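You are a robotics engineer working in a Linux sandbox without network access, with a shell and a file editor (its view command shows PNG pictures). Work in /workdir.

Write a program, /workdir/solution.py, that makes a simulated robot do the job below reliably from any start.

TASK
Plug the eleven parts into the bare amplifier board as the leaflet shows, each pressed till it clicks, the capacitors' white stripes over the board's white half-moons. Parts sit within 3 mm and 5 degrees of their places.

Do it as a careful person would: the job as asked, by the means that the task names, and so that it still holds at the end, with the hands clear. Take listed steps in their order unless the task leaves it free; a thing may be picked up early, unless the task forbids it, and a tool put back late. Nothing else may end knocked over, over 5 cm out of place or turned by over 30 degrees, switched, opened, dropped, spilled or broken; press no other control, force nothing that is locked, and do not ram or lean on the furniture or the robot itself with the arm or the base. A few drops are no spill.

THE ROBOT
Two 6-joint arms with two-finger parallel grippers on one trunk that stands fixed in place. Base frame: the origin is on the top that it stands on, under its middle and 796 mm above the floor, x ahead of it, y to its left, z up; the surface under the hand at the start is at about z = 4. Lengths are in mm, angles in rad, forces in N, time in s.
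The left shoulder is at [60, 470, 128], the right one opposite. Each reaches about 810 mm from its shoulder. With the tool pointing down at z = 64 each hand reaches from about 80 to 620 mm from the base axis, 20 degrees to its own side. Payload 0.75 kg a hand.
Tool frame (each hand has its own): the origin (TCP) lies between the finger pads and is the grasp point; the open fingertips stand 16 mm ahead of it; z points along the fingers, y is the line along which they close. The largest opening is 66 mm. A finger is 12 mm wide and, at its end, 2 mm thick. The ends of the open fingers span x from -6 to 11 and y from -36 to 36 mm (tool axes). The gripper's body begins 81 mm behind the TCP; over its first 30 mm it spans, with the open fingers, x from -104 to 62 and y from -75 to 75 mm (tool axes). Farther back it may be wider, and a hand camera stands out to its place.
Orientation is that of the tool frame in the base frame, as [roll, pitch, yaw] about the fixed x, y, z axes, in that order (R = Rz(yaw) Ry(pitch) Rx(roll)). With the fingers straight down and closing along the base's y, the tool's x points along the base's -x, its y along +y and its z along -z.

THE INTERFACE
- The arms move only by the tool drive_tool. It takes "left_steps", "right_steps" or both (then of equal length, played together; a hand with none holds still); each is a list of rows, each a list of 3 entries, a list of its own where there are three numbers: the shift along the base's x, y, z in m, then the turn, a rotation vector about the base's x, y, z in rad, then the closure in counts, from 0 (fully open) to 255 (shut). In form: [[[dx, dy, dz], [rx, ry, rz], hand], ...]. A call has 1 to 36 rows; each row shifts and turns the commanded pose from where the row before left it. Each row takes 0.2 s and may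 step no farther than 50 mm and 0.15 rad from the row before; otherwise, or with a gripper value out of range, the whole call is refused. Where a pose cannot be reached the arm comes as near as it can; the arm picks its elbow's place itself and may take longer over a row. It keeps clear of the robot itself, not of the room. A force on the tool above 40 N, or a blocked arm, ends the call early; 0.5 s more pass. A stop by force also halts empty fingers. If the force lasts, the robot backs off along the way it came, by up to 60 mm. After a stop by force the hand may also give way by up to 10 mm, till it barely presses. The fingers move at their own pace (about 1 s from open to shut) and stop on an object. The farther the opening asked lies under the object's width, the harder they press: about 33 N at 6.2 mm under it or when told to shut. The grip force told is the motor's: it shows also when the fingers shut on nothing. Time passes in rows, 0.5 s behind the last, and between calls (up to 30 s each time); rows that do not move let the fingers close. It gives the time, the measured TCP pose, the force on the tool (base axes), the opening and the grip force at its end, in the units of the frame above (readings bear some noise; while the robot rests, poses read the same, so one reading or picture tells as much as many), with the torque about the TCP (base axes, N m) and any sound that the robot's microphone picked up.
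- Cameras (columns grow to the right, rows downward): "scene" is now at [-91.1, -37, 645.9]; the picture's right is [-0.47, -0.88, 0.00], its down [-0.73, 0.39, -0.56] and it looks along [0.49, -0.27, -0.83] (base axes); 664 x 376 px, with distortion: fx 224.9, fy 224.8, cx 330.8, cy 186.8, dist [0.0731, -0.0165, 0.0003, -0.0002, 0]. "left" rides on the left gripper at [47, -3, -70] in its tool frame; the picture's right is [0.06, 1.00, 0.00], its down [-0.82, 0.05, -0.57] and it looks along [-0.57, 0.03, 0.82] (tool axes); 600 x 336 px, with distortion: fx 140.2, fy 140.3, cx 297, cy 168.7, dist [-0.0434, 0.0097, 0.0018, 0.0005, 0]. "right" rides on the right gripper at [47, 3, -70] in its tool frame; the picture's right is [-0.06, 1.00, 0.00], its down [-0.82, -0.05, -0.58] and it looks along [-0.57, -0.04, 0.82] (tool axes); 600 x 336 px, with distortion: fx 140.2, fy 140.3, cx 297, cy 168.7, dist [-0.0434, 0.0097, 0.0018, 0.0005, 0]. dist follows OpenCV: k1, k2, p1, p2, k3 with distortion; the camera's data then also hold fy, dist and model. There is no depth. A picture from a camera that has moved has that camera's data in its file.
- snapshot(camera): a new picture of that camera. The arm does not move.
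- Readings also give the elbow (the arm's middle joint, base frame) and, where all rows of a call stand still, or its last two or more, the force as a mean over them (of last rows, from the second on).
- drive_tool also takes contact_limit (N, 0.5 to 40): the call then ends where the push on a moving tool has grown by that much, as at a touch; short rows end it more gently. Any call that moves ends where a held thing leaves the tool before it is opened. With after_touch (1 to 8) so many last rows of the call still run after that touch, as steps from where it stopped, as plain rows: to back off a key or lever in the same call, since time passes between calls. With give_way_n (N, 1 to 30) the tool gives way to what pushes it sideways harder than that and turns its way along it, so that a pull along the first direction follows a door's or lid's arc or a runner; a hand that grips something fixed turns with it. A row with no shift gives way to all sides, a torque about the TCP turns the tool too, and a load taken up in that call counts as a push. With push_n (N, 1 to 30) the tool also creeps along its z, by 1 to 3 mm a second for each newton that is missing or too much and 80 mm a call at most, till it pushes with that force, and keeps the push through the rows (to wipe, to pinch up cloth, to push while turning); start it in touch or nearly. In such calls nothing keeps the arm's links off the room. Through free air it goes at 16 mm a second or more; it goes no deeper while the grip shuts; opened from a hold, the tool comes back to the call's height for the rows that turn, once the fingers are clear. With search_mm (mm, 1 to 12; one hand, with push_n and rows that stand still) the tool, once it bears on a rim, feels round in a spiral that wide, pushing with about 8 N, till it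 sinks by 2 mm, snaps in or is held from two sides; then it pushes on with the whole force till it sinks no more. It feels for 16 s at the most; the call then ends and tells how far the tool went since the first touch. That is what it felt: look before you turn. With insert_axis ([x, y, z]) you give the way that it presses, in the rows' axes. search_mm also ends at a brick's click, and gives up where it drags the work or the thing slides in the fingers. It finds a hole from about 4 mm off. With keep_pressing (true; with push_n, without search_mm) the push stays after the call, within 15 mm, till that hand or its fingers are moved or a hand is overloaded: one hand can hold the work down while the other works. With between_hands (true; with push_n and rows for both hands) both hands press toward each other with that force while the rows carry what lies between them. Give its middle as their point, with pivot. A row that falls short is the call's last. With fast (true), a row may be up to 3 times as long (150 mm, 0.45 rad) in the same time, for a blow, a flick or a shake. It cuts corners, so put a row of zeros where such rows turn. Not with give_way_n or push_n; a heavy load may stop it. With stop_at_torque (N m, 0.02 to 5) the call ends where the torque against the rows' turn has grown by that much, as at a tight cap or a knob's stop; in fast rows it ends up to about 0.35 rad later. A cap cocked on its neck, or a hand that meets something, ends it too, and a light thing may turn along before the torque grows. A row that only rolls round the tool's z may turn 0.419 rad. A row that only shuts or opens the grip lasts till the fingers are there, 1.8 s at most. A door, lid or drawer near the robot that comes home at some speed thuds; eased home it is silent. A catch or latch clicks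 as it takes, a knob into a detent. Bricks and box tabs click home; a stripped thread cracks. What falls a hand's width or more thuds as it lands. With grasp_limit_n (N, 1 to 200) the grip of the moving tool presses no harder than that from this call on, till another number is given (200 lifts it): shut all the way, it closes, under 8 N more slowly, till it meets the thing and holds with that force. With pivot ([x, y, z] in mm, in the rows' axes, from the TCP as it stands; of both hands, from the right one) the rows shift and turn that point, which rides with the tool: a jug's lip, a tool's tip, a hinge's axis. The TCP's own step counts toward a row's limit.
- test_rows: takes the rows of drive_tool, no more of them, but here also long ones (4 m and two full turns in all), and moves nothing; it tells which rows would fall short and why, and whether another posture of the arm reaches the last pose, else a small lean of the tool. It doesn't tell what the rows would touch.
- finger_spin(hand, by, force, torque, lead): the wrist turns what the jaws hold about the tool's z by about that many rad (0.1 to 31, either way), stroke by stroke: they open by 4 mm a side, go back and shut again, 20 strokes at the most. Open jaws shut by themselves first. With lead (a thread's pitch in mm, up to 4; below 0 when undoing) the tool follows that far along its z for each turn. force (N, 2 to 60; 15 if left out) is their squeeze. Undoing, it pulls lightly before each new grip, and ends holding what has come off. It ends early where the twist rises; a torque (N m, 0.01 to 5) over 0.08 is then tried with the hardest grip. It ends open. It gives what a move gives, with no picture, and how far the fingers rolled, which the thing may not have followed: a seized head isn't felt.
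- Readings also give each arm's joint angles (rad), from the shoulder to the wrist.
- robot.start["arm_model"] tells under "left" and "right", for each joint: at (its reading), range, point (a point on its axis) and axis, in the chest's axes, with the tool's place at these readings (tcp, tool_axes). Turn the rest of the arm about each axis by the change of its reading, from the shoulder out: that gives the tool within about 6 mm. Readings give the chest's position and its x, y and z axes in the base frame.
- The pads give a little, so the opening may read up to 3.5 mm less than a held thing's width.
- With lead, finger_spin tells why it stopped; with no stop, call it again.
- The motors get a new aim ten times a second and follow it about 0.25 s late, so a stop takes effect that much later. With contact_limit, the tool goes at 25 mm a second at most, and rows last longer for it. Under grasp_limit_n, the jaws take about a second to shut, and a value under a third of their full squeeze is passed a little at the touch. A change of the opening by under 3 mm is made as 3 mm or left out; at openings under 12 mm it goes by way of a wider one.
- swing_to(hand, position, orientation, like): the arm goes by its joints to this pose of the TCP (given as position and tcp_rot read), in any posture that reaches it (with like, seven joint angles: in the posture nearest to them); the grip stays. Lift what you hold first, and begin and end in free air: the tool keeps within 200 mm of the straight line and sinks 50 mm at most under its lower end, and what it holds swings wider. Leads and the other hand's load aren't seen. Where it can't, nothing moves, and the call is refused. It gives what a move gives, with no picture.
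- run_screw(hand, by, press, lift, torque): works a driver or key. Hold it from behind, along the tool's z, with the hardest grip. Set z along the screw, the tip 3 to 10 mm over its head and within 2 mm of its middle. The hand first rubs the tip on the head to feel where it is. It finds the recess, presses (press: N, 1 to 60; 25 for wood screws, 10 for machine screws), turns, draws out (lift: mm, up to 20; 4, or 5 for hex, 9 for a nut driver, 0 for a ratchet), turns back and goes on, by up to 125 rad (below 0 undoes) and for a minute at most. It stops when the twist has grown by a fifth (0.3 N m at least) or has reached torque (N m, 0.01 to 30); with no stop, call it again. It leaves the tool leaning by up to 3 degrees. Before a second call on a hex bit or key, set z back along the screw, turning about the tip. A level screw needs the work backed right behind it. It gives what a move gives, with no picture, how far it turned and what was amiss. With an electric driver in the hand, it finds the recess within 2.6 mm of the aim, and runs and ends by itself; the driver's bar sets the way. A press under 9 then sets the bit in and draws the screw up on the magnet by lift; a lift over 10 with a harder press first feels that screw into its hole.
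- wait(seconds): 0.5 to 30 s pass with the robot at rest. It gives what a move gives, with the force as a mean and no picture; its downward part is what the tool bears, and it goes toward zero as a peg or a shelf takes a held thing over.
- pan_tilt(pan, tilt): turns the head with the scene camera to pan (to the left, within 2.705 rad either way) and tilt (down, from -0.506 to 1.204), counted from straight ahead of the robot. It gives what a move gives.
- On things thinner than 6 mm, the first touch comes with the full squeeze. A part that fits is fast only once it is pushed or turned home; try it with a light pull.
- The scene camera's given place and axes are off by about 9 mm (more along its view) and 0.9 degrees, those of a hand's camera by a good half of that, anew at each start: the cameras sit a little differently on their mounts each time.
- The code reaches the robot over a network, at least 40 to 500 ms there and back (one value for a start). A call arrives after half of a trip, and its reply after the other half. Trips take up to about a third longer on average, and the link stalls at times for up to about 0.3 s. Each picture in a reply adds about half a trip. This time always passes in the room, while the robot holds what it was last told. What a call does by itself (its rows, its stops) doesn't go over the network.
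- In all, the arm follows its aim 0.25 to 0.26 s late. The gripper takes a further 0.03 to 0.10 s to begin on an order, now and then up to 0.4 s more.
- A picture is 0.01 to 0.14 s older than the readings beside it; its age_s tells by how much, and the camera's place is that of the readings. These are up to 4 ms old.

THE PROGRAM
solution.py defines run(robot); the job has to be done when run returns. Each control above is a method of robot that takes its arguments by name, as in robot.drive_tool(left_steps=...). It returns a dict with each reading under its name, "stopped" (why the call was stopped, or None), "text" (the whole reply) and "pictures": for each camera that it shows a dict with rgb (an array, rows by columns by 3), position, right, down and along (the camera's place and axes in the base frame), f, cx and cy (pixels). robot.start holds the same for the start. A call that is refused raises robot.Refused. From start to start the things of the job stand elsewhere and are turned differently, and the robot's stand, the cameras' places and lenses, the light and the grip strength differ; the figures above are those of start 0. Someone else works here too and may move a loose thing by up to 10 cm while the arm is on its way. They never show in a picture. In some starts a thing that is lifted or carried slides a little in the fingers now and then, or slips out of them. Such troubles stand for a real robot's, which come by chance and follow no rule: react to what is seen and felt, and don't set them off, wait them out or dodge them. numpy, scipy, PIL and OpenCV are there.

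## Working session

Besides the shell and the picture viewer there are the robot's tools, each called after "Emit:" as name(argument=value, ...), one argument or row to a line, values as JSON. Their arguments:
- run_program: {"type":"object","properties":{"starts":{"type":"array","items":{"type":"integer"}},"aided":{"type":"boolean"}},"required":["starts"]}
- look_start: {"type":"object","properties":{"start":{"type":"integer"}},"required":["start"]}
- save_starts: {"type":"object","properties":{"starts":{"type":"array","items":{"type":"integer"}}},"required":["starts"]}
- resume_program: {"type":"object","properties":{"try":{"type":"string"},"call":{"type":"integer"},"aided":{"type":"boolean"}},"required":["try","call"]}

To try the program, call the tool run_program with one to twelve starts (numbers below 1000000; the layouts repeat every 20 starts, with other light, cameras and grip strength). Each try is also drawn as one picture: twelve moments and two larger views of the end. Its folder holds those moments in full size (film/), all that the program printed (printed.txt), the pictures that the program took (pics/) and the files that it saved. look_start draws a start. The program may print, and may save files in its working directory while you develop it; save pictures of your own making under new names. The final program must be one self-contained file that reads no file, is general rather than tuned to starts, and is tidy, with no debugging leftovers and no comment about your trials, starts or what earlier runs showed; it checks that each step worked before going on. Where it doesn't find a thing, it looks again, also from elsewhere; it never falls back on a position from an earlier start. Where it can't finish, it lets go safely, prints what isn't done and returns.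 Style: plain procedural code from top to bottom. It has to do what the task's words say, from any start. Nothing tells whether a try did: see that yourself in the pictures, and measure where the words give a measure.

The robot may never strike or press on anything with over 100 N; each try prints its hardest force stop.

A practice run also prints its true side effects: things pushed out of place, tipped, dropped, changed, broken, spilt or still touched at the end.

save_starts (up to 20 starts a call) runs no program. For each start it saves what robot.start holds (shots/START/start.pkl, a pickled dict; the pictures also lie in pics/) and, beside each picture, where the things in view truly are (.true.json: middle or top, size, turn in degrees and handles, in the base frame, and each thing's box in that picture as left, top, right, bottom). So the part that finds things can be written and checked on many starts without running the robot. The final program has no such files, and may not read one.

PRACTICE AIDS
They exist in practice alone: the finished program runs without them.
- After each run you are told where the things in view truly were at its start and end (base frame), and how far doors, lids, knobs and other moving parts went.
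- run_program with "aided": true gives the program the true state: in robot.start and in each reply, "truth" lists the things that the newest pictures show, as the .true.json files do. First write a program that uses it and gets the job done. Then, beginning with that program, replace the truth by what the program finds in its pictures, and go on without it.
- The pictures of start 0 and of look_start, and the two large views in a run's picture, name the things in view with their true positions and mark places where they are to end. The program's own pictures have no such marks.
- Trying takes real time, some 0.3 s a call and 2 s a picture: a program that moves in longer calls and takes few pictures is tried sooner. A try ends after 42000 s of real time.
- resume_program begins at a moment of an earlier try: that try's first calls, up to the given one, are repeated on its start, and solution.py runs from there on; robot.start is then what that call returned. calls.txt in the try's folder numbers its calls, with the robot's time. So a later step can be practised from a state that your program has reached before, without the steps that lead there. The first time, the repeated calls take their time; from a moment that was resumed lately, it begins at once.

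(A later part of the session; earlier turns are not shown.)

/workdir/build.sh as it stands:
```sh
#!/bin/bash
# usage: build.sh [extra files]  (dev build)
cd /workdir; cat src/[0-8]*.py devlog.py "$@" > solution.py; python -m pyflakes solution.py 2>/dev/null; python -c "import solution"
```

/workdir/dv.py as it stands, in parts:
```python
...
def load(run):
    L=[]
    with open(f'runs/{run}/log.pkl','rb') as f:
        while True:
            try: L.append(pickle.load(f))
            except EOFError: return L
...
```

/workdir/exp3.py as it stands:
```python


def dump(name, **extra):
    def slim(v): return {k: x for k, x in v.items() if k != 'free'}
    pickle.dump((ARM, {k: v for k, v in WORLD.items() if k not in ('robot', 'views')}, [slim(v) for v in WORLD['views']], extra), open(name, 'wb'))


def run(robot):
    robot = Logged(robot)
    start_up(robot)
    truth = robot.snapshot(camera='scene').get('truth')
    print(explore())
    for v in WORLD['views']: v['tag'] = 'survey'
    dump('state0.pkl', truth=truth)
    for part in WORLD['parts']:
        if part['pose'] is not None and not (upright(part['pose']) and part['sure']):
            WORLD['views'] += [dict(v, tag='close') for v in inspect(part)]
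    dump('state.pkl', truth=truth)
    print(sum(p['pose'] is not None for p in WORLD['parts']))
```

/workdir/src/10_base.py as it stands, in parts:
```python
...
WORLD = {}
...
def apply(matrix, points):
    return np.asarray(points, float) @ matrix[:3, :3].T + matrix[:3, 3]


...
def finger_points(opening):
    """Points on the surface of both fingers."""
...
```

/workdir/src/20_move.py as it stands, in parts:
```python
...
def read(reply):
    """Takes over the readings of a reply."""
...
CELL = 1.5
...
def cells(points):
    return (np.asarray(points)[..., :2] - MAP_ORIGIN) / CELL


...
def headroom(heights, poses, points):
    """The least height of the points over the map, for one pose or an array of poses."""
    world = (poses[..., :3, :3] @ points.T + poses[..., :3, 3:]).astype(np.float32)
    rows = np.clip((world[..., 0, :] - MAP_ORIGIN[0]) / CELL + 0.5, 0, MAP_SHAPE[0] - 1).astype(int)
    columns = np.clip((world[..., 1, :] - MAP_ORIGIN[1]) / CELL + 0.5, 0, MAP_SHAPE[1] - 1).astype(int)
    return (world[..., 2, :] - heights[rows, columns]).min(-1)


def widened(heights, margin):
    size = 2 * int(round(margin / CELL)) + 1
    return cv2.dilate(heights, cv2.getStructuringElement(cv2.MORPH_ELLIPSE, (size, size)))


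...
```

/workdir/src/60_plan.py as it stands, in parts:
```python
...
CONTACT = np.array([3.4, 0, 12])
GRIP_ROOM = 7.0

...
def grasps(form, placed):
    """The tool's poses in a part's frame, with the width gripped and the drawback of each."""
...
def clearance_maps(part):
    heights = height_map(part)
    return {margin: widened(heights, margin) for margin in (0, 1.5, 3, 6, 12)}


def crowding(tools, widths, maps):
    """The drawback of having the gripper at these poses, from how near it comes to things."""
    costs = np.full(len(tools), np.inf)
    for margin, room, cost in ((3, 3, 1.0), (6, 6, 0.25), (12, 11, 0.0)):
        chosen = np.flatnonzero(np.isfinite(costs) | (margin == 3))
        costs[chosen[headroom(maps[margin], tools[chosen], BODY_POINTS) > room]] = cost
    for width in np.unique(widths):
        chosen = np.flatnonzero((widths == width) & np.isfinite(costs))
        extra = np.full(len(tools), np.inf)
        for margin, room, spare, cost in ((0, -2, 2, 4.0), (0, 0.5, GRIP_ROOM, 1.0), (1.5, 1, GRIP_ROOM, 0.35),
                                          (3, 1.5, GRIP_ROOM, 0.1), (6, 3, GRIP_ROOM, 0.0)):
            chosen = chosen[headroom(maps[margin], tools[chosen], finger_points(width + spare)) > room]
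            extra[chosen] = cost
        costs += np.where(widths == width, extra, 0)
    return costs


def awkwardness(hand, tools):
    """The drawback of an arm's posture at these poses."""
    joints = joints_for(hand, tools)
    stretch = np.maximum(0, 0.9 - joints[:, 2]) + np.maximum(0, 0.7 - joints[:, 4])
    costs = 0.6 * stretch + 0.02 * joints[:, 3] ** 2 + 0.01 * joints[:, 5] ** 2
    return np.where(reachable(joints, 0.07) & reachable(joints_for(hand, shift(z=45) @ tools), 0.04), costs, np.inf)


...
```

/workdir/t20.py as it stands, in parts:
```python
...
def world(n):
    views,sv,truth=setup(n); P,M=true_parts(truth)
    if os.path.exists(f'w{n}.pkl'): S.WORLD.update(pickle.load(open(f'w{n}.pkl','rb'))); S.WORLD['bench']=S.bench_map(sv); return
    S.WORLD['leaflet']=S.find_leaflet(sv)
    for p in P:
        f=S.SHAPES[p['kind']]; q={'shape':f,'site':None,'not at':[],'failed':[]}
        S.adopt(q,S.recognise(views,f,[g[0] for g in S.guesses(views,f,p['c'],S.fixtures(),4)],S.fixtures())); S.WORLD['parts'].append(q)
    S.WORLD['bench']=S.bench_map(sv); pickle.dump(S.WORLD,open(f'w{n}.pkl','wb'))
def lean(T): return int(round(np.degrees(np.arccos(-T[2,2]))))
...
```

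```bash
cd /workdir && python - <<'EOF'
s=open('/workdir/src/60_plan.py').read()
s=s.replace("""        for margin, room, spare, cost in ((0, -2, 2, 4.0), (0, 0.5, GRIP_ROOM, 1.0), (1.5, 1, GRIP_ROOM, 0.35),
                                          (3, 1.5, GRIP_ROOM, 0.1), (6, 3, GRIP_ROOM, 0.0)):
            chosen = chosen[headroom(maps[margin], tools[chosen], finger_points(width + spare)) > room]
""","""        for margin, room, cost in ((-3, -1, 5.0), (-1.5, 0, 2.5), (0, 0.5, 1.0), (1.5, 1, 0.35), (3, 1.5, 0.1), (6, 3, 0.0)):
            chosen = chosen[headroom(maps[margin], tools[chosen], finger_points(width + GRIP_ROOM)) > room]
""")
s=s.replace("for margin in (0, 1.5, 3, 6, 12)}","for margin in (-3, -1.5, 0, 1.5, 3, 6, 12)}").replace("GRIP_ROOM = 7.0","GRIP_ROOM = 6.0")
open('/workdir/src/60_plan.py','w').write(s)
s=open('/workdir/src/20_move.py').read()
s=s.replace("""    size = 2 * int(round(margin / CELL)) + 1
    return cv2.dilate(heights, cv2.getStructuringElement(cv2.MORPH_ELLIPSE, (size, size)))""","""    size = 2 * int(round(abs(margin) / CELL)) + 1
    return (cv2.dilate if margin > 0 else cv2.erode)(heights, cv2.getStructuringElement(cv2.MORPH_ELLIPSE, (size, size)))""")
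open('/workdir/src/20_move.py','w').write(s)
EOF
./build.sh exp3.py; python t20.py 40; python - <<'EOF'
from dv import *
L=load('007_start12')
seen=set()
for n,k,o in L:
    if n=='drive_tool' and (o.get('stopped') or o.get('heard')):
        key=(str(o.get('stopped'))[:40],o.get('heard'))
        if key not in seen: seen.add(key); print({a:b for a,b in k.items() if 'steps' not in a},'|',o.get('stopped'),'|',o.get('heard'),[x for x in o if not x.startswith(('left','right','chest','head'))])
print([x for x in o if x.startswith('right')], [bool(o.get('pictures')) for n,k,o in L if n=='drive_tool'][:5])
EOF
```

```text
40 rela 2.9L w19 31>45 board 0s
40 film 4.4L w12 45>45 table | 2.5L w12 45>45 board 2s
40 blue NONE 2s
{'push_n': 8, 'insert_axis': [0, 0, -1], 'search_mm': 4} | stopped in row 10 (right hand): it sank and bears again, or is held from two sides; the commanded pose is now the measured one | None ['stopped', 'text', 'clock', 'the right tool went since the first touch', 'stopped in row 10 (right hand)', 'pictures']
{'push_n': 20, 'insert_axis': [0, 0, -1], 'search_mm': 4} | stopped in row 10 (right hand): it sank and bears again, or is held from two sides; the commanded pose is now the measured one | snap ['stopped', 'text', 'clock', 'the right tool went since the first touch', 'heard', 'stopped in row 10 (right hand)', 'pictures']
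{} | None | pop ['stopped', 'text', 'clock', 'heard', 'pictures']
{} | stopped in row 1 (right hand): the force on the tool passed its limit at 40 N (the readings are from after the stop); the commanded pose is now the measured one | None ['stopped', 'text', 'clock', 'stops so far', 'stopped in row 1 (right hand)', 'pictures']
['right_position', 'right_tcp_rot', 'right_force', 'right_mean force', 'right_moment', 'right_opening', 'right_finger_force', 'right_joint angles', 'right_elbow', "right joints allow a turn about the tool's z of"] [False, False, False, False, False]
```

```bash
cd /workdir && python - <<'EOF'
from t20 import *
world(40); part=[p for p in S.WORLD['parts'] if p['shape']['kind'].startswith('blue')][0]; f=part['shape']
maps=S.clearance_maps(part); G,w,d=S.grasps(f,part['pose']); T=part['pose']@G
ok=np.flatnonzero((-T[:,2,2]>0.59)&(abs(T[:,2,1])<0.42)&np.isfinite(S.awkwardness('left',T)))
hb=S.headroom(maps[3],T[ok],S.BODY_POINTS)
for m in (0,-1.5,-3):
  hf=np.array([S.headroom(maps[m],T[i],S.finger_points(w[i]+6)) for i in ok])
  for j in np.argsort(-np.minimum(hb-3,hf))[:3]:
    i=ok[j]; P=S.apply(T[i],S.finger_points(w[i]+6)); ij=np.round(S.cells(P)).astype(int); h=P[:,2]-maps[m][ij[:,0],ij[:,1]]
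    print(m,w[i],lean(T[i]),T[i][:3,2],'body %.0f fing %.1f'%(hb[j],hf[j]),P[h.argmin()])
print(S.apply(part['pose'],[[0,0,-6],[0,0,22]]))
EOF
```

```text
0 28.0 23 [ 0.33  0.19 -0.92] body 28 fing -5.9 [416.95  61.41   9.23]
0 28.0 30 [ 0.44  0.24 -0.87] body 32 fing -6.1 [416.96  61.43   9.06]
0 28.0 30 [ 0.44  0.24 -0.87] body 31 fing -6.7 [417.03  64.89   8.4 ]
-1.5 28.0 30 [ 0.44  0.24 -0.87] body 31 fing -4.4 [414.66  65.08  10.73]
-1.5 28.0 38 [ 0.54  0.29 -0.79] body 19 fing -4.8 [415.98  61.26  10.33]
-1.5 28.0 30 [ 0.44  0.24 -0.87] body 31 fing -4.8 [415.96  61.25  10.3 ]
-3 28.0 23 [ 0.33  0.19 -0.92] body 28 fing -3.4 [413.14  64.31  11.72]
-3 28.0 30 [ 0.44  0.24 -0.87] body 32 fing -3.7 [413.27  64.38  11.49]
-3 28.0 30 [ 0.44  0.24 -0.87] body 29 fing -4.3 [414.27  60.41  10.88]
[[422.08  60.17  10.27]
 [434.25  34.97   9.34]]
```

```bash
cd /workdir && ls -la . src && wc -l src/*.py && cat build.sh devlog.py exp3.py
```

```text
.:
total 31656
drwxr-xr-x  8 agent agent     4096 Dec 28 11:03 .
drwxr-xr-x 22 root  root      4096 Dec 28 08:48 ..
-rw-r--r--  1 agent agent     3814 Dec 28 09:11 brd.py
-rwxr-xr-x  1 agent agent      190 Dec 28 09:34 build.sh
-rw-r--r--  1 agent agent      237 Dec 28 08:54 crop.py
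-rw-r--r--  1 agent agent      352 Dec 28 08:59 devlog.py
-rw-r--r--  1 agent agent     1816 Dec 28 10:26 ds.py
-rw-r--r--  1 agent agent     2083 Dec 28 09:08 dv.py
-rw-r--r--  1 agent agent     1595 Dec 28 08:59 e2.py
-rw-r--r--  1 agent agent     1047 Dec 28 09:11 e3.py
-rw-r--r--  1 agent agent     1076 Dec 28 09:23 e4.py
-rw-r--r--  1 agent agent     4805 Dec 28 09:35 exp1.py
-rw-r--r--  1 agent agent     3469 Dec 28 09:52 exp2.py
-rw-r--r--  1 agent agent      760 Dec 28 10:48 exp3.py
-rw-r--r--  1 agent agent     1182 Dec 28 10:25 exp_head.py
-rw-r--r--  1 agent agent     1481 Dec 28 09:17 kin.py
-rw-r--r--  1 agent agent      992 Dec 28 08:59 mover.py
-rw-r--r--  1 agent agent      447 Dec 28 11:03 o1.txt
-rw-r--r--  1 agent agent      393 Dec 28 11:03 o2.txt
-rw-r--r--  1 agent agent    13547 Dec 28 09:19 obs.pkl
drwxr-xr-x  2 agent agent     4096 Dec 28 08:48 pics
drwxr-xr-x 18 agent agent     4096 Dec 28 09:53 runs
drwxr-xr-x 22 agent agent     4096 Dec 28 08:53 shots
-rw-r--r--  1 agent agent    76405 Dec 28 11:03 solution.py
drwxr-xr-x  2 agent agent     4096 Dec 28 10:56 src
drwxr-xr-x  3 agent agent     4096 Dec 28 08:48 start0
-rw-r--r--  1 agent agent      409 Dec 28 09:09 t1.py
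-rw-r--r--  1 agent agent     2083 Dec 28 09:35 t10.py
-rw-r--r--  1 agent agent      815 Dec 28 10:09 t11.py
-rw-r--r--  1 agent agent      680 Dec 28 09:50 t12.py
-rw-r--r--  1 agent agent     1154 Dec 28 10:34 t13.py
-rw-r--r--  1 agent agent     1239 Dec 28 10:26 t14.py
-rw-r--r--  1 agent agent     2763 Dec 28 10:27 t15.py
-rw-r--r--  1 agent agent     1237 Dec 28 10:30 t16.py
-rw-r--r--  1 agent agent     1558 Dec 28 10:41 t17.py
-rw-r--r--  1 agent agent      926 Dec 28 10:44 t18.py
-rw-r--r--  1 agent agent     1024 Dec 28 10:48 t19.py
-rw-r--r--  1 agent agent     1053 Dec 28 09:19 t2.py
-rw-r--r--  1 agent agent     1544 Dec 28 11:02 t20.py
-rw-r--r--  1 agent agent     1291 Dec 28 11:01 t21.py
-rw-r--r--  1 agent agent     2148 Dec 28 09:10 t3.py
-rw-r--r--  1 agent agent     1684 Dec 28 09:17 t4.py
-rw-r--r--  1 agent agent     2292 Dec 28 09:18 t5.py
-rw-r--r--  1 agent agent     1331 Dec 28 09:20 t6.py
-rw-r--r--  1 agent agent      509 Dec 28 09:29 t7.py
-rw-r--r--  1 agent agent     1064 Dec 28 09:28 t8.py
-rw-r--r--  1 agent agent     3090 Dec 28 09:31 t9.py
-rw-r--r--  1 agent agent 22439908 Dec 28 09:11 ts.pkl
drwxr-xr-x  2 agent agent     4096 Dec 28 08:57 v
-rw-r--r--  1 agent agent  1610825 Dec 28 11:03 w22.pkl
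-rw-r--r--  1 agent agent  1610825 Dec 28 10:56 w24.pkl
-rw-r--r--  1 agent agent  1610825 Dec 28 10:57 w28.pkl
-rw-r--r--  1 agent agent  1610825 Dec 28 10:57 w31.pkl
-rw-r--r--  1 agent agent  1610825 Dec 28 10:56 w40.pkl
-rw-r--r--  1 agent agent  1610825 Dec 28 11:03 w43.pkl

src:
total 92
drwxr-xr-x 2 agent agent  4096 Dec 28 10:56 .
drwxr-xr-x 8 agent agent  4096 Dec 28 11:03 ..
-rw-r--r-- 1 agent agent  7331 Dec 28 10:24 10_base.py
-rw-r--r-- 1 agent agent  8023 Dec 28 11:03 20_move.py
-rw-r--r-- 1 agent agent 18267 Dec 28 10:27 30_see.py
-rw-r--r-- 1 agent agent 12353 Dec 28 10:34 40_shapes.py
-rw-r--r-- 1 agent agent 19481 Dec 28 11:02 50_find.py
-rw-r--r-- 1 agent agent  7731 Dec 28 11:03 60_plan.py
-rw-r--r-- 1 agent agent  2107 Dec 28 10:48 70_main.py
  195 src/10_base.py
  178 src/20_move.py
  357 src/30_see.py
  212 src/40_shapes.py
  398 src/50_find.py
  145 src/60_plan.py
   48 src/70_main.py
 1533 total
#!/bin/bash
# usage: build.sh [extra files]  (dev build)
cd /workdir; cat src/[0-8]*.py devlog.py "$@" > solution.py; python -m pyflakes solution.py 2>/dev/null; python -c "import solution"
import pickle
class Logged:
    def __init__(s,robot):
        s.r=robot; s.start=robot.start; s.Refused=robot.Refused; s.f=open('log.pkl','wb'); pickle.dump(('start',{},dict(robot.start)),s.f)
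    def __getattr__(s,n):
        def call(**k):
            o=getattr(s.r,n)(**k); pickle.dump((n,k,dict(o)),s.f); s.f.flush(); return o
        return call


def dump(name, **extra):
    def slim(v): return {k: x for k, x in v.items() if k != 'free'}
    pickle.dump((ARM, {k: v for k, v in WORLD.items() if k not in ('robot', 'views')}, [slim(v) for v in WORLD['views']], extra), open(name, 'wb'))


def run(robot):
    robot = Logged(robot)
    start_up(robot)
    truth = robot.snapshot(camera='scene').get('truth')
    print(explore())
    for v in WORLD['views']: v['tag'] = 'survey'
    dump('state0.pkl', truth=truth)
    for part in WORLD['parts']:
        if part['pose'] is not None and not (upright(part['pose']) and part['sure']):
            WORLD['views'] += [dict(v, tag='close') for v in inspect(part)]
    dump('state.pkl', truth=truth)
    print(sum(p['pose'] is not None for p in WORLD['parts']))
```

```bash
cd /workdir && cat src/10_base.py src/20_move.py
```

```text
"""Plugs the eleven parts into the amplifier board, in the order of the leaflet.

Lengths are in mm, poses are 4x4 matrices, and the world frame is the robot's base frame.
"""
import heapq
import itertools

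import cv2
import numpy as np
from scipy.ndimage import map_coordinates
from scipy.spatial import ConvexHull
from scipy.spatial.transform import Rotation

HANDS = ('left', 'right')
ARM = {'left': {}, 'right': {}}
WORLD = {}


# ---------------------------------------------------------------- geometry

def pose(position=(0, 0, 0), turn=(0, 0, 0)):
    """The pose with this position and rotation vector."""
    matrix = np.eye(4)
    matrix[:3, :3] = cv2.Rodrigues(np.array(turn, float))[0]
    matrix[:3, 3] = position
    return matrix


def shift(x=0.0, y=0.0, z=0.0):
    matrix = np.eye(4)
    matrix[:3, 3] = x, y, z
    return matrix


def turn(axis, degrees):
    return pose(turn=np.eye(3)['xyz'.index(axis)] * np.radians(degrees))


def inverse(matrix):
    result = np.eye(4)
    result[:3, :3] = matrix[:3, :3].T
    result[:3, 3] = -matrix[:3, :3].T @ matrix[:3, 3]
    return result


def twist(matrix):
    """Position and rotation vector of a pose."""
    return np.r_[matrix[:3, 3], Rotation.from_matrix(matrix[:3, :3]).as_rotvec()]


def nudge(values):
    return pose(values[:3], values[3:6])


def apply(matrix, points):
    return np.asarray(points, float) @ matrix[:3, :3].T + matrix[:3, 3]


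def blend(first, second, share):
    """The pose this share of the way from the first to the second."""
    return first @ nudge(twist(inverse(first) @ second) * share)


def heading(matrix):
    return np.degrees(np.arctan2(matrix[1, 0], matrix[0, 0]))


def corners(xs, ys, zs):
    return np.array(list(itertools.product(xs, ys, zs)), float)


def fit(residuals, start, rounds):
    """Gauss-Newton on unknowns that are scaled to about one."""
    values = np.array(start, float)
    for _ in range(rounds):
        misfit = residuals(values)
        slopes = np.array([residuals(values + step) - misfit for step in np.eye(len(values)) * 1e-3]).T * 1e3
        weights = 1 / np.sqrt(1 + (misfit / 3) ** 2)
        values -= np.linalg.lstsq(slopes * weights[:, None], misfit * weights, rcond=None)[0]
    return values


# ---------------------------------------------------------------- the arms' kinematics

SIDE = {'left': 1, 'right': -1}
DOWN = turn('y', 180)
JOINT_AXES = (2, 1, 1, 2, 1, 2)
LINKS = np.array([[0, 0, 0], [0, 0, 0], [59.55, 0, 300], [0, 0, 200], [0, 0, 100], [0, 0, 95]])
TOOL_LENGTH = 104.7
JOINT_LOW = np.array([-2.9, -1.7, 0.42, -2.9, 0.2, -2.9])
JOINT_HIGH = np.array([2.9, 1.15, 2.9, 2.9, 2.12, 2.9])
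JOINT_PLAY = np.array([2.5, 11.5, 8, 3.5, 3.5, 3.5]) / 1000
# Expected size of an arm's errors: joint zeros, shoulder pose, finger pose, and sag of the two wrist joints.
ARM_ERRORS = np.r_[[0.025] * 6, [2.0] * 3, [0.005] * 3, [0.7] * 3, [0.005] * 3, [0.004] * 2]


def shoulder(hand):
    return shift(60, 470 * SIDE[hand], 128)


def forward(hand, joints):
    """The tool's pose as the motors read it."""
    matrix = shoulder(hand)
    for link, axis, angle in zip(LINKS, JOINT_AXES, joints):
        step = shift(*link)
        a, b = (axis + 1) % 3, (axis + 2) % 3
        step[a, a] = step[b, b] = np.cos(angle)
        step[b, a] = np.sin(angle)
        step[a, b] = -step[b, a]
        matrix = matrix @ step
    return matrix @ shift(z=TOOL_LENGTH)


def backward(hand, poses):
    """The joint angles (elbow up) for one pose or an array of poses; NaN out of reach."""
    wrist = poses[..., :3, 3] - (LINKS[5, 2] + TOOL_LENGTH) * poses[..., :3, 2] - shoulder(hand)[:3, 3]
    upper, lower = np.linalg.norm(LINKS[2]), LINKS[3, 2] + LINKS[4, 2]
    kink = np.arctan2(LINKS[2, 0], LINKS[2, 2])
    span = np.linalg.norm(wrist, axis=-1)
    span = np.where((span < upper + lower) & (span > 50), span, np.nan)
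    waist = np.arctan2(wrist[..., 1], wrist[..., 0])
    lift = np.arccos(wrist[..., 2] / span) - np.arccos((upper**2 + span**2 - lower**2) / (2 * upper * span)) - kink
    elbow = np.arccos((span**2 - upper**2 - lower**2) / (2 * upper * lower)) + kink
    cw, sw, cp, sp = np.cos(waist), np.sin(waist), np.cos(lift + elbow), np.sin(lift + elbow)
    forearm = np.stack([np.stack([cw * cp, sw * cp, -sp], -1), np.stack([-sw, cw, 0 * sw], -1),
                        np.stack([cw * sp, sw * sp, cp], -1)], -2)
    m = forearm @ poses[..., :3, :3]
    return np.stack([waist, lift, elbow, np.arctan2(m[..., 1, 2], m[..., 0, 2]),
                     np.arccos(np.clip(m[..., 2, 2], -1, 1)), np.arctan2(m[..., 2, 1], -m[..., 2, 0])], -1)


def sag(joints, errors):
    """How far the joints truly stand from their readings."""
    pitch, roll, bend = joints[..., 1] + joints[..., 2], joints[..., 3], joints[..., 4]
    result = np.zeros(joints.shape) + errors[:6]
    result[..., 3] -= errors[18] * np.sin(pitch) * np.sin(roll) * np.sin(bend)
    result[..., 4] += errors[19] * (np.sin(pitch) * np.cos(roll) * np.cos(bend) + np.cos(pitch) * np.sin(bend))
    return result


def mounting(hand, errors):
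    return shoulder(hand) @ nudge(errors[6:12]) @ inverse(shoulder(hand))


def tool_pose(hand, joints=None, errors=None):
    """Where the fingers truly are."""
    joints = ARM[hand]['joints'] if joints is None else joints
    errors = ARM[hand]['errors'] if errors is None else errors
    return mounting(hand, errors) @ forward(hand, joints + sag(joints, errors)) @ nudge(errors[12:18])


def joints_for(hand, poses):
    """The readings at which the fingers truly have these poses."""
    errors = ARM[hand]['errors']
    joints = backward(hand, inverse(mounting(hand, errors)) @ poses @ inverse(nudge(errors[12:18])))
    return joints - sag(joints, errors)


def reachable(joints, margin=0.0):
    return np.all((joints > JOINT_LOW + margin) & (joints < JOINT_HIGH - margin), axis=-1)


# ---------------------------------------------------------------- the gripper's shape

TIP = np.array([3.4, 0, 16])
WIDEST = 66.0
# Sections through one finger: z, x from and to, and y from and to (counted from half the opening).
FINGER = np.array([[16, -1.4, 8.2, 0, 2.1], [-22, -15.4, 16.1, 4, 18.3], [-45, -24, 26, 6.3, 29], [-60, -30, 27, 7, 33]])
# Boxes round the rail, the mount on the far side, the camera and the wrist.
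GRIPPER_BOXES = (((-32, 32), (-77, 77), (-110, -78)), ((-106, -30), (-27, 27), (-135, -100)),
                 ((34, 65), (-16, 16), (-94, -63)), ((-40, 40), (-42, 42), (-230, -110)))


def finger_section(section, opening, side):
    z, x0, x1, y0, y1 = section
    return corners((x0, x1), (side * (opening / 2 + y0), side * (opening / 2 + y1)), [z])


def finger_points(opening):
    """Points on the surface of both fingers."""
    points = []
    for z in (16, 13, 10, 6, 1, -5, -13, -22, -33, -45, -60):
        x0, x1, y0, y1 = (np.interp(-z, -FINGER[:, 0], FINGER[:, k]) for k in range(1, 5))
        ys = opening / 2 + np.array([y0, y1])
        points.append(corners(np.linspace(x0, x1, 3 if z > 0 else 4), np.r_[ys, -ys], [z]))
    return np.concatenate(points)


def body_points():
    grids = [[np.linspace(low, high, 2 + int((high - low) / step)) for (low, high), step in zip(box, (20, 20, 70))]
             for box in GRIPPER_BOXES]
    return np.concatenate([corners(*grid) for grid in grids])


BODY_POINTS = body_points()


# ---------------------------------------------------------------- moving

def read(reply):
    """Takes over the readings of a reply."""
    for hand in HANDS:
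        matrix = pose(reply[hand + '_position'], Rotation.from_euler('xyz', reply[hand + '_tcp_rot']).as_rotvec())
        ARM[hand].update(joints=backward(hand, matrix), opening=reply[hand + '_opening'],
                         force=np.array(reply.get(hand + '_mean force', reply[hand + '_force'])))
    return reply


def drive(hand, aims, speed=40.0, rest=0, **options):
    """Sends the motors' aim through these joint angles, at so many mm a row, and rests for some rows."""
    arm = ARM[hand]
    rows, last = [], forward(hand, arm['aim'])
    for aim in aims:
        change = aim - arm['aim']
        length = np.linalg.norm(forward(hand, aim)[:3, 3] - last[:3, 3])
        count = int(max(length / speed, np.linalg.norm(change) / min(0.12, speed / 200))) + 1
        while True:
            poses = [last] + [forward(hand, arm['aim'] + change * (k + 1) / count) for k in range(count)]
            steps = [(b[:3, 3] - a[:3, 3], twist(b @ inverse(a))[3:]) for a, b in zip(poses, poses[1:])]
            if all(np.linalg.norm(move) < 49 and np.linalg.norm(spin) < 0.147 for move, spin in steps):
                break
            count += 1
        rows += [[(move / 1000).tolist(), spin.tolist(), arm['closure']] for move, spin in steps]
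        arm['aim'], last = aim, poses[-1]
    rows += [[[0, 0, 0], [0, 0, 0], arm['closure']]] * rest
    for first in range(0, len(rows), 36):
        reply = read(WORLD['robot'].drive_tool(**{hand + '_steps': rows[first:first + 36]}, **options))
        if reply['stopped']:
            arm['aim'] = arm['joints'].copy()
            arm['lead'] = np.zeros(6)
            break
    return reply


def follow(hand, path, speed=40.0, rest=1, **options):
    """Takes the joints through a path. The aim runs ahead of each joint by the play that its friction leaves."""
    arm = ARM[hand]
    aims, last, moved = [], arm['joints'], np.zeros(6, bool)
    for joints in path:
        change = joints - last
        moving = np.abs(change) > 0.0004
        lead = np.where(moving, np.sign(change) * JOINT_PLAY, arm['lead'])
        if np.abs(lead - arm['lead']).max() > 0.01 and speed < 30:
            aims.append(last + lead + arm['bias'])
        aims.append(joints + lead + arm['bias'])
        arm['lead'], last = lead, joints
        moved = np.abs(change) > 0.02 if len(path) == 1 else moved | (np.abs(change) > 0.02)
    reply = drive(hand, aims, speed, rest, **options)
    if not reply['stopped']:
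        arm['bias'] = arm['bias'] + np.clip(last - arm['joints'], -0.03, 0.03) * np.where(moved, 0.7, 0.4)
    return reply


def line(hand, goal, start=None):
    """Joint angles along the straight way to a pose."""
    start = tool_pose(hand) if start is None else start
    step = twist(inverse(start) @ goal)
    count = int(max(np.linalg.norm(step[:3]) / 20, np.linalg.norm(step[3:]) / 0.1)) + 1
    return joints_for(hand, np.array([blend(start, goal, (k + 1) / count) for k in range(count)]))


def inch(hand, change, speed=20.0, rest=0):
    """Turns some joints a little and leaves the aim of the others alone."""
    arm = ARM[hand]
    moving = np.abs(change) > 0.0007
    lead = np.where(moving, np.sign(change) * JOINT_PLAY, arm['lead'])
    aim = arm['aim'] + change * moving + lead - arm['lead']
    arm['lead'] = lead
    return drive(hand, [aim], speed, rest)


def jacobian(hand, point):
    """How a point of the tool moves, and how the tool turns, with each joint."""
    joints, tool = ARM[hand]['joints'], tool_pose(hand)
    moved = [tool_pose(hand, joints + step) for step in np.eye(6) * 1e-4]
    return np.array([np.r_[apply(other, point) - apply(tool, point), twist(other @ inverse(tool))[3:]]
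                     for other in moved]).T * 1e4


def landing(hand, goal, point):
    """The turns of the shoulder and the wrist's joints that bring a point of the tool, and its yaw, to a pose."""
    tool, change = tool_pose(hand), np.zeros(6)
    miss = np.r_[apply(goal, point) - apply(tool, point), twist(goal @ inverse(tool))[5]]
    change[[1, 3, 4, 5]] = np.linalg.solve(jacobian(hand, point)[np.ix_([0, 1, 2, 5], [1, 3, 4, 5])], miss)
    return change


def trim(hand, goal, point, tolerance):
    """Corrects with the wrist, which has least play, till lowering the shoulder alone would reach the pose."""
    for _ in range(6):
        change = landing(hand, goal, point) * [0, 0, 0, 1, 1, 1]
        miss = jacobian(hand, point) @ change
        if np.hypot(*miss[:2]) < tolerance and abs(miss[5]) < 0.012:
            return
        change[5] *= abs(miss[5]) > 0.004
        inch(hand, np.clip(change, -0.05, 0.05) * 0.9)


def set_opening(hand, opening, **options):
    ARM[hand]['closure'] = int(round(np.clip(255 * (1 - opening / WIDEST), 0, 255)))
    return drive(hand, [], rest=1, **options)


# ---------------------------------------------------------------- keeping clear

CELL = 1.5
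MAP_ORIGIN = np.array([0.0, -660.0])
MAP_SHAPE = (440, 880)


def cells(points):
    return (np.asarray(points)[..., :2] - MAP_ORIGIN) / CELL


def raise_map(heights, points):
    """Enters a convex thing into a height map."""
    outline = cv2.convexHull(np.round(cells(points)[:, ::-1] * 16).astype(np.int32))
    mask = cv2.fillConvexPoly(np.zeros(MAP_SHAPE, np.uint8), outline, 1, shift=4) > 0
    heights[mask] = np.maximum(heights[mask], points[:, 2].max())


def headroom(heights, poses, points):
    """The least height of the points over the map, for one pose or an array of poses."""
    world = (poses[..., :3, :3] @ points.T + poses[..., :3, 3:]).astype(np.float32)
    rows = np.clip((world[..., 0, :] - MAP_ORIGIN[0]) / CELL + 0.5, 0, MAP_SHAPE[0] - 1).astype(int)
    columns = np.clip((world[..., 1, :] - MAP_ORIGIN[1]) / CELL + 0.5, 0, MAP_SHAPE[1] - 1).astype(int)
    return (world[..., 2, :] - heights[rows, columns]).min(-1)


def widened(heights, margin):
    size = 2 * int(round(abs(margin) / CELL)) + 1
    return (cv2.dilate if margin > 0 else cv2.erode)(heights, cv2.getStructuringElement(cv2.MORPH_ELLIPSE, (size, size)))


def hand_points(hand):
    """Points on the gripper and on what it holds."""
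    points = [finger_points(ARM[hand]['opening']), BODY_POINTS]
    part = ARM[hand]['held']
    if part is not None:
        points.append(apply(part['in hand'], part['shape']['hull']))
    return np.concatenate(points)


def route(hand, goal):
    """A path of joint angles to a pose that keeps well above everything, or None."""
    heights, points = widened(height_map(), 10), hand_points(hand)
    start, best = tool_pose(hand), None
    for rise, back in ((0, 0), (25, 0), (50, 0), (80, 0), (50, 50), (80, 50), (80, 110), (130, 110)):
        level = min(start[2, 3], goal[2, 3]) + rise
        raised = [shift(-back, 0, max(0, level - end[2, 3])) @ end for end in (start, goal)]
        stops = [joints_for(hand, end) for end in raised]
        if not reachable(np.array(stops)).all():
            continue
        count = int(np.abs(stops[1] - stops[0]).max() / 0.04) + 2
        between = np.array([tool_pose(hand, joints) for joints in np.linspace(*stops, count)])
        room = headroom(heights, between, points).min()
        path = list(line(hand, raised[0])) if np.abs(raised[0] - start).max() > 1 else []
        path += [stops[1]] + (list(line(hand, goal, raised[1])) if np.abs(raised[1] - goal).max() > 1 else [])
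        if np.isfinite(path).all() and (best is None or room > best[0]):
            best = room, path
            if room > 12:
                break
    return best[1] if best is not None and best[0] > 4 else None


def travel(hand, goal, speed=40.0):
    """Goes to a pose through free air; tells whether it got there."""
    path = route(hand, goal)
    return path is not None and not follow(hand, path, speed, rest=2)['stopped']


def park(hand):
    return travel(hand, shift(210, 350 * SIDE[hand], 230) @ DOWN)
```

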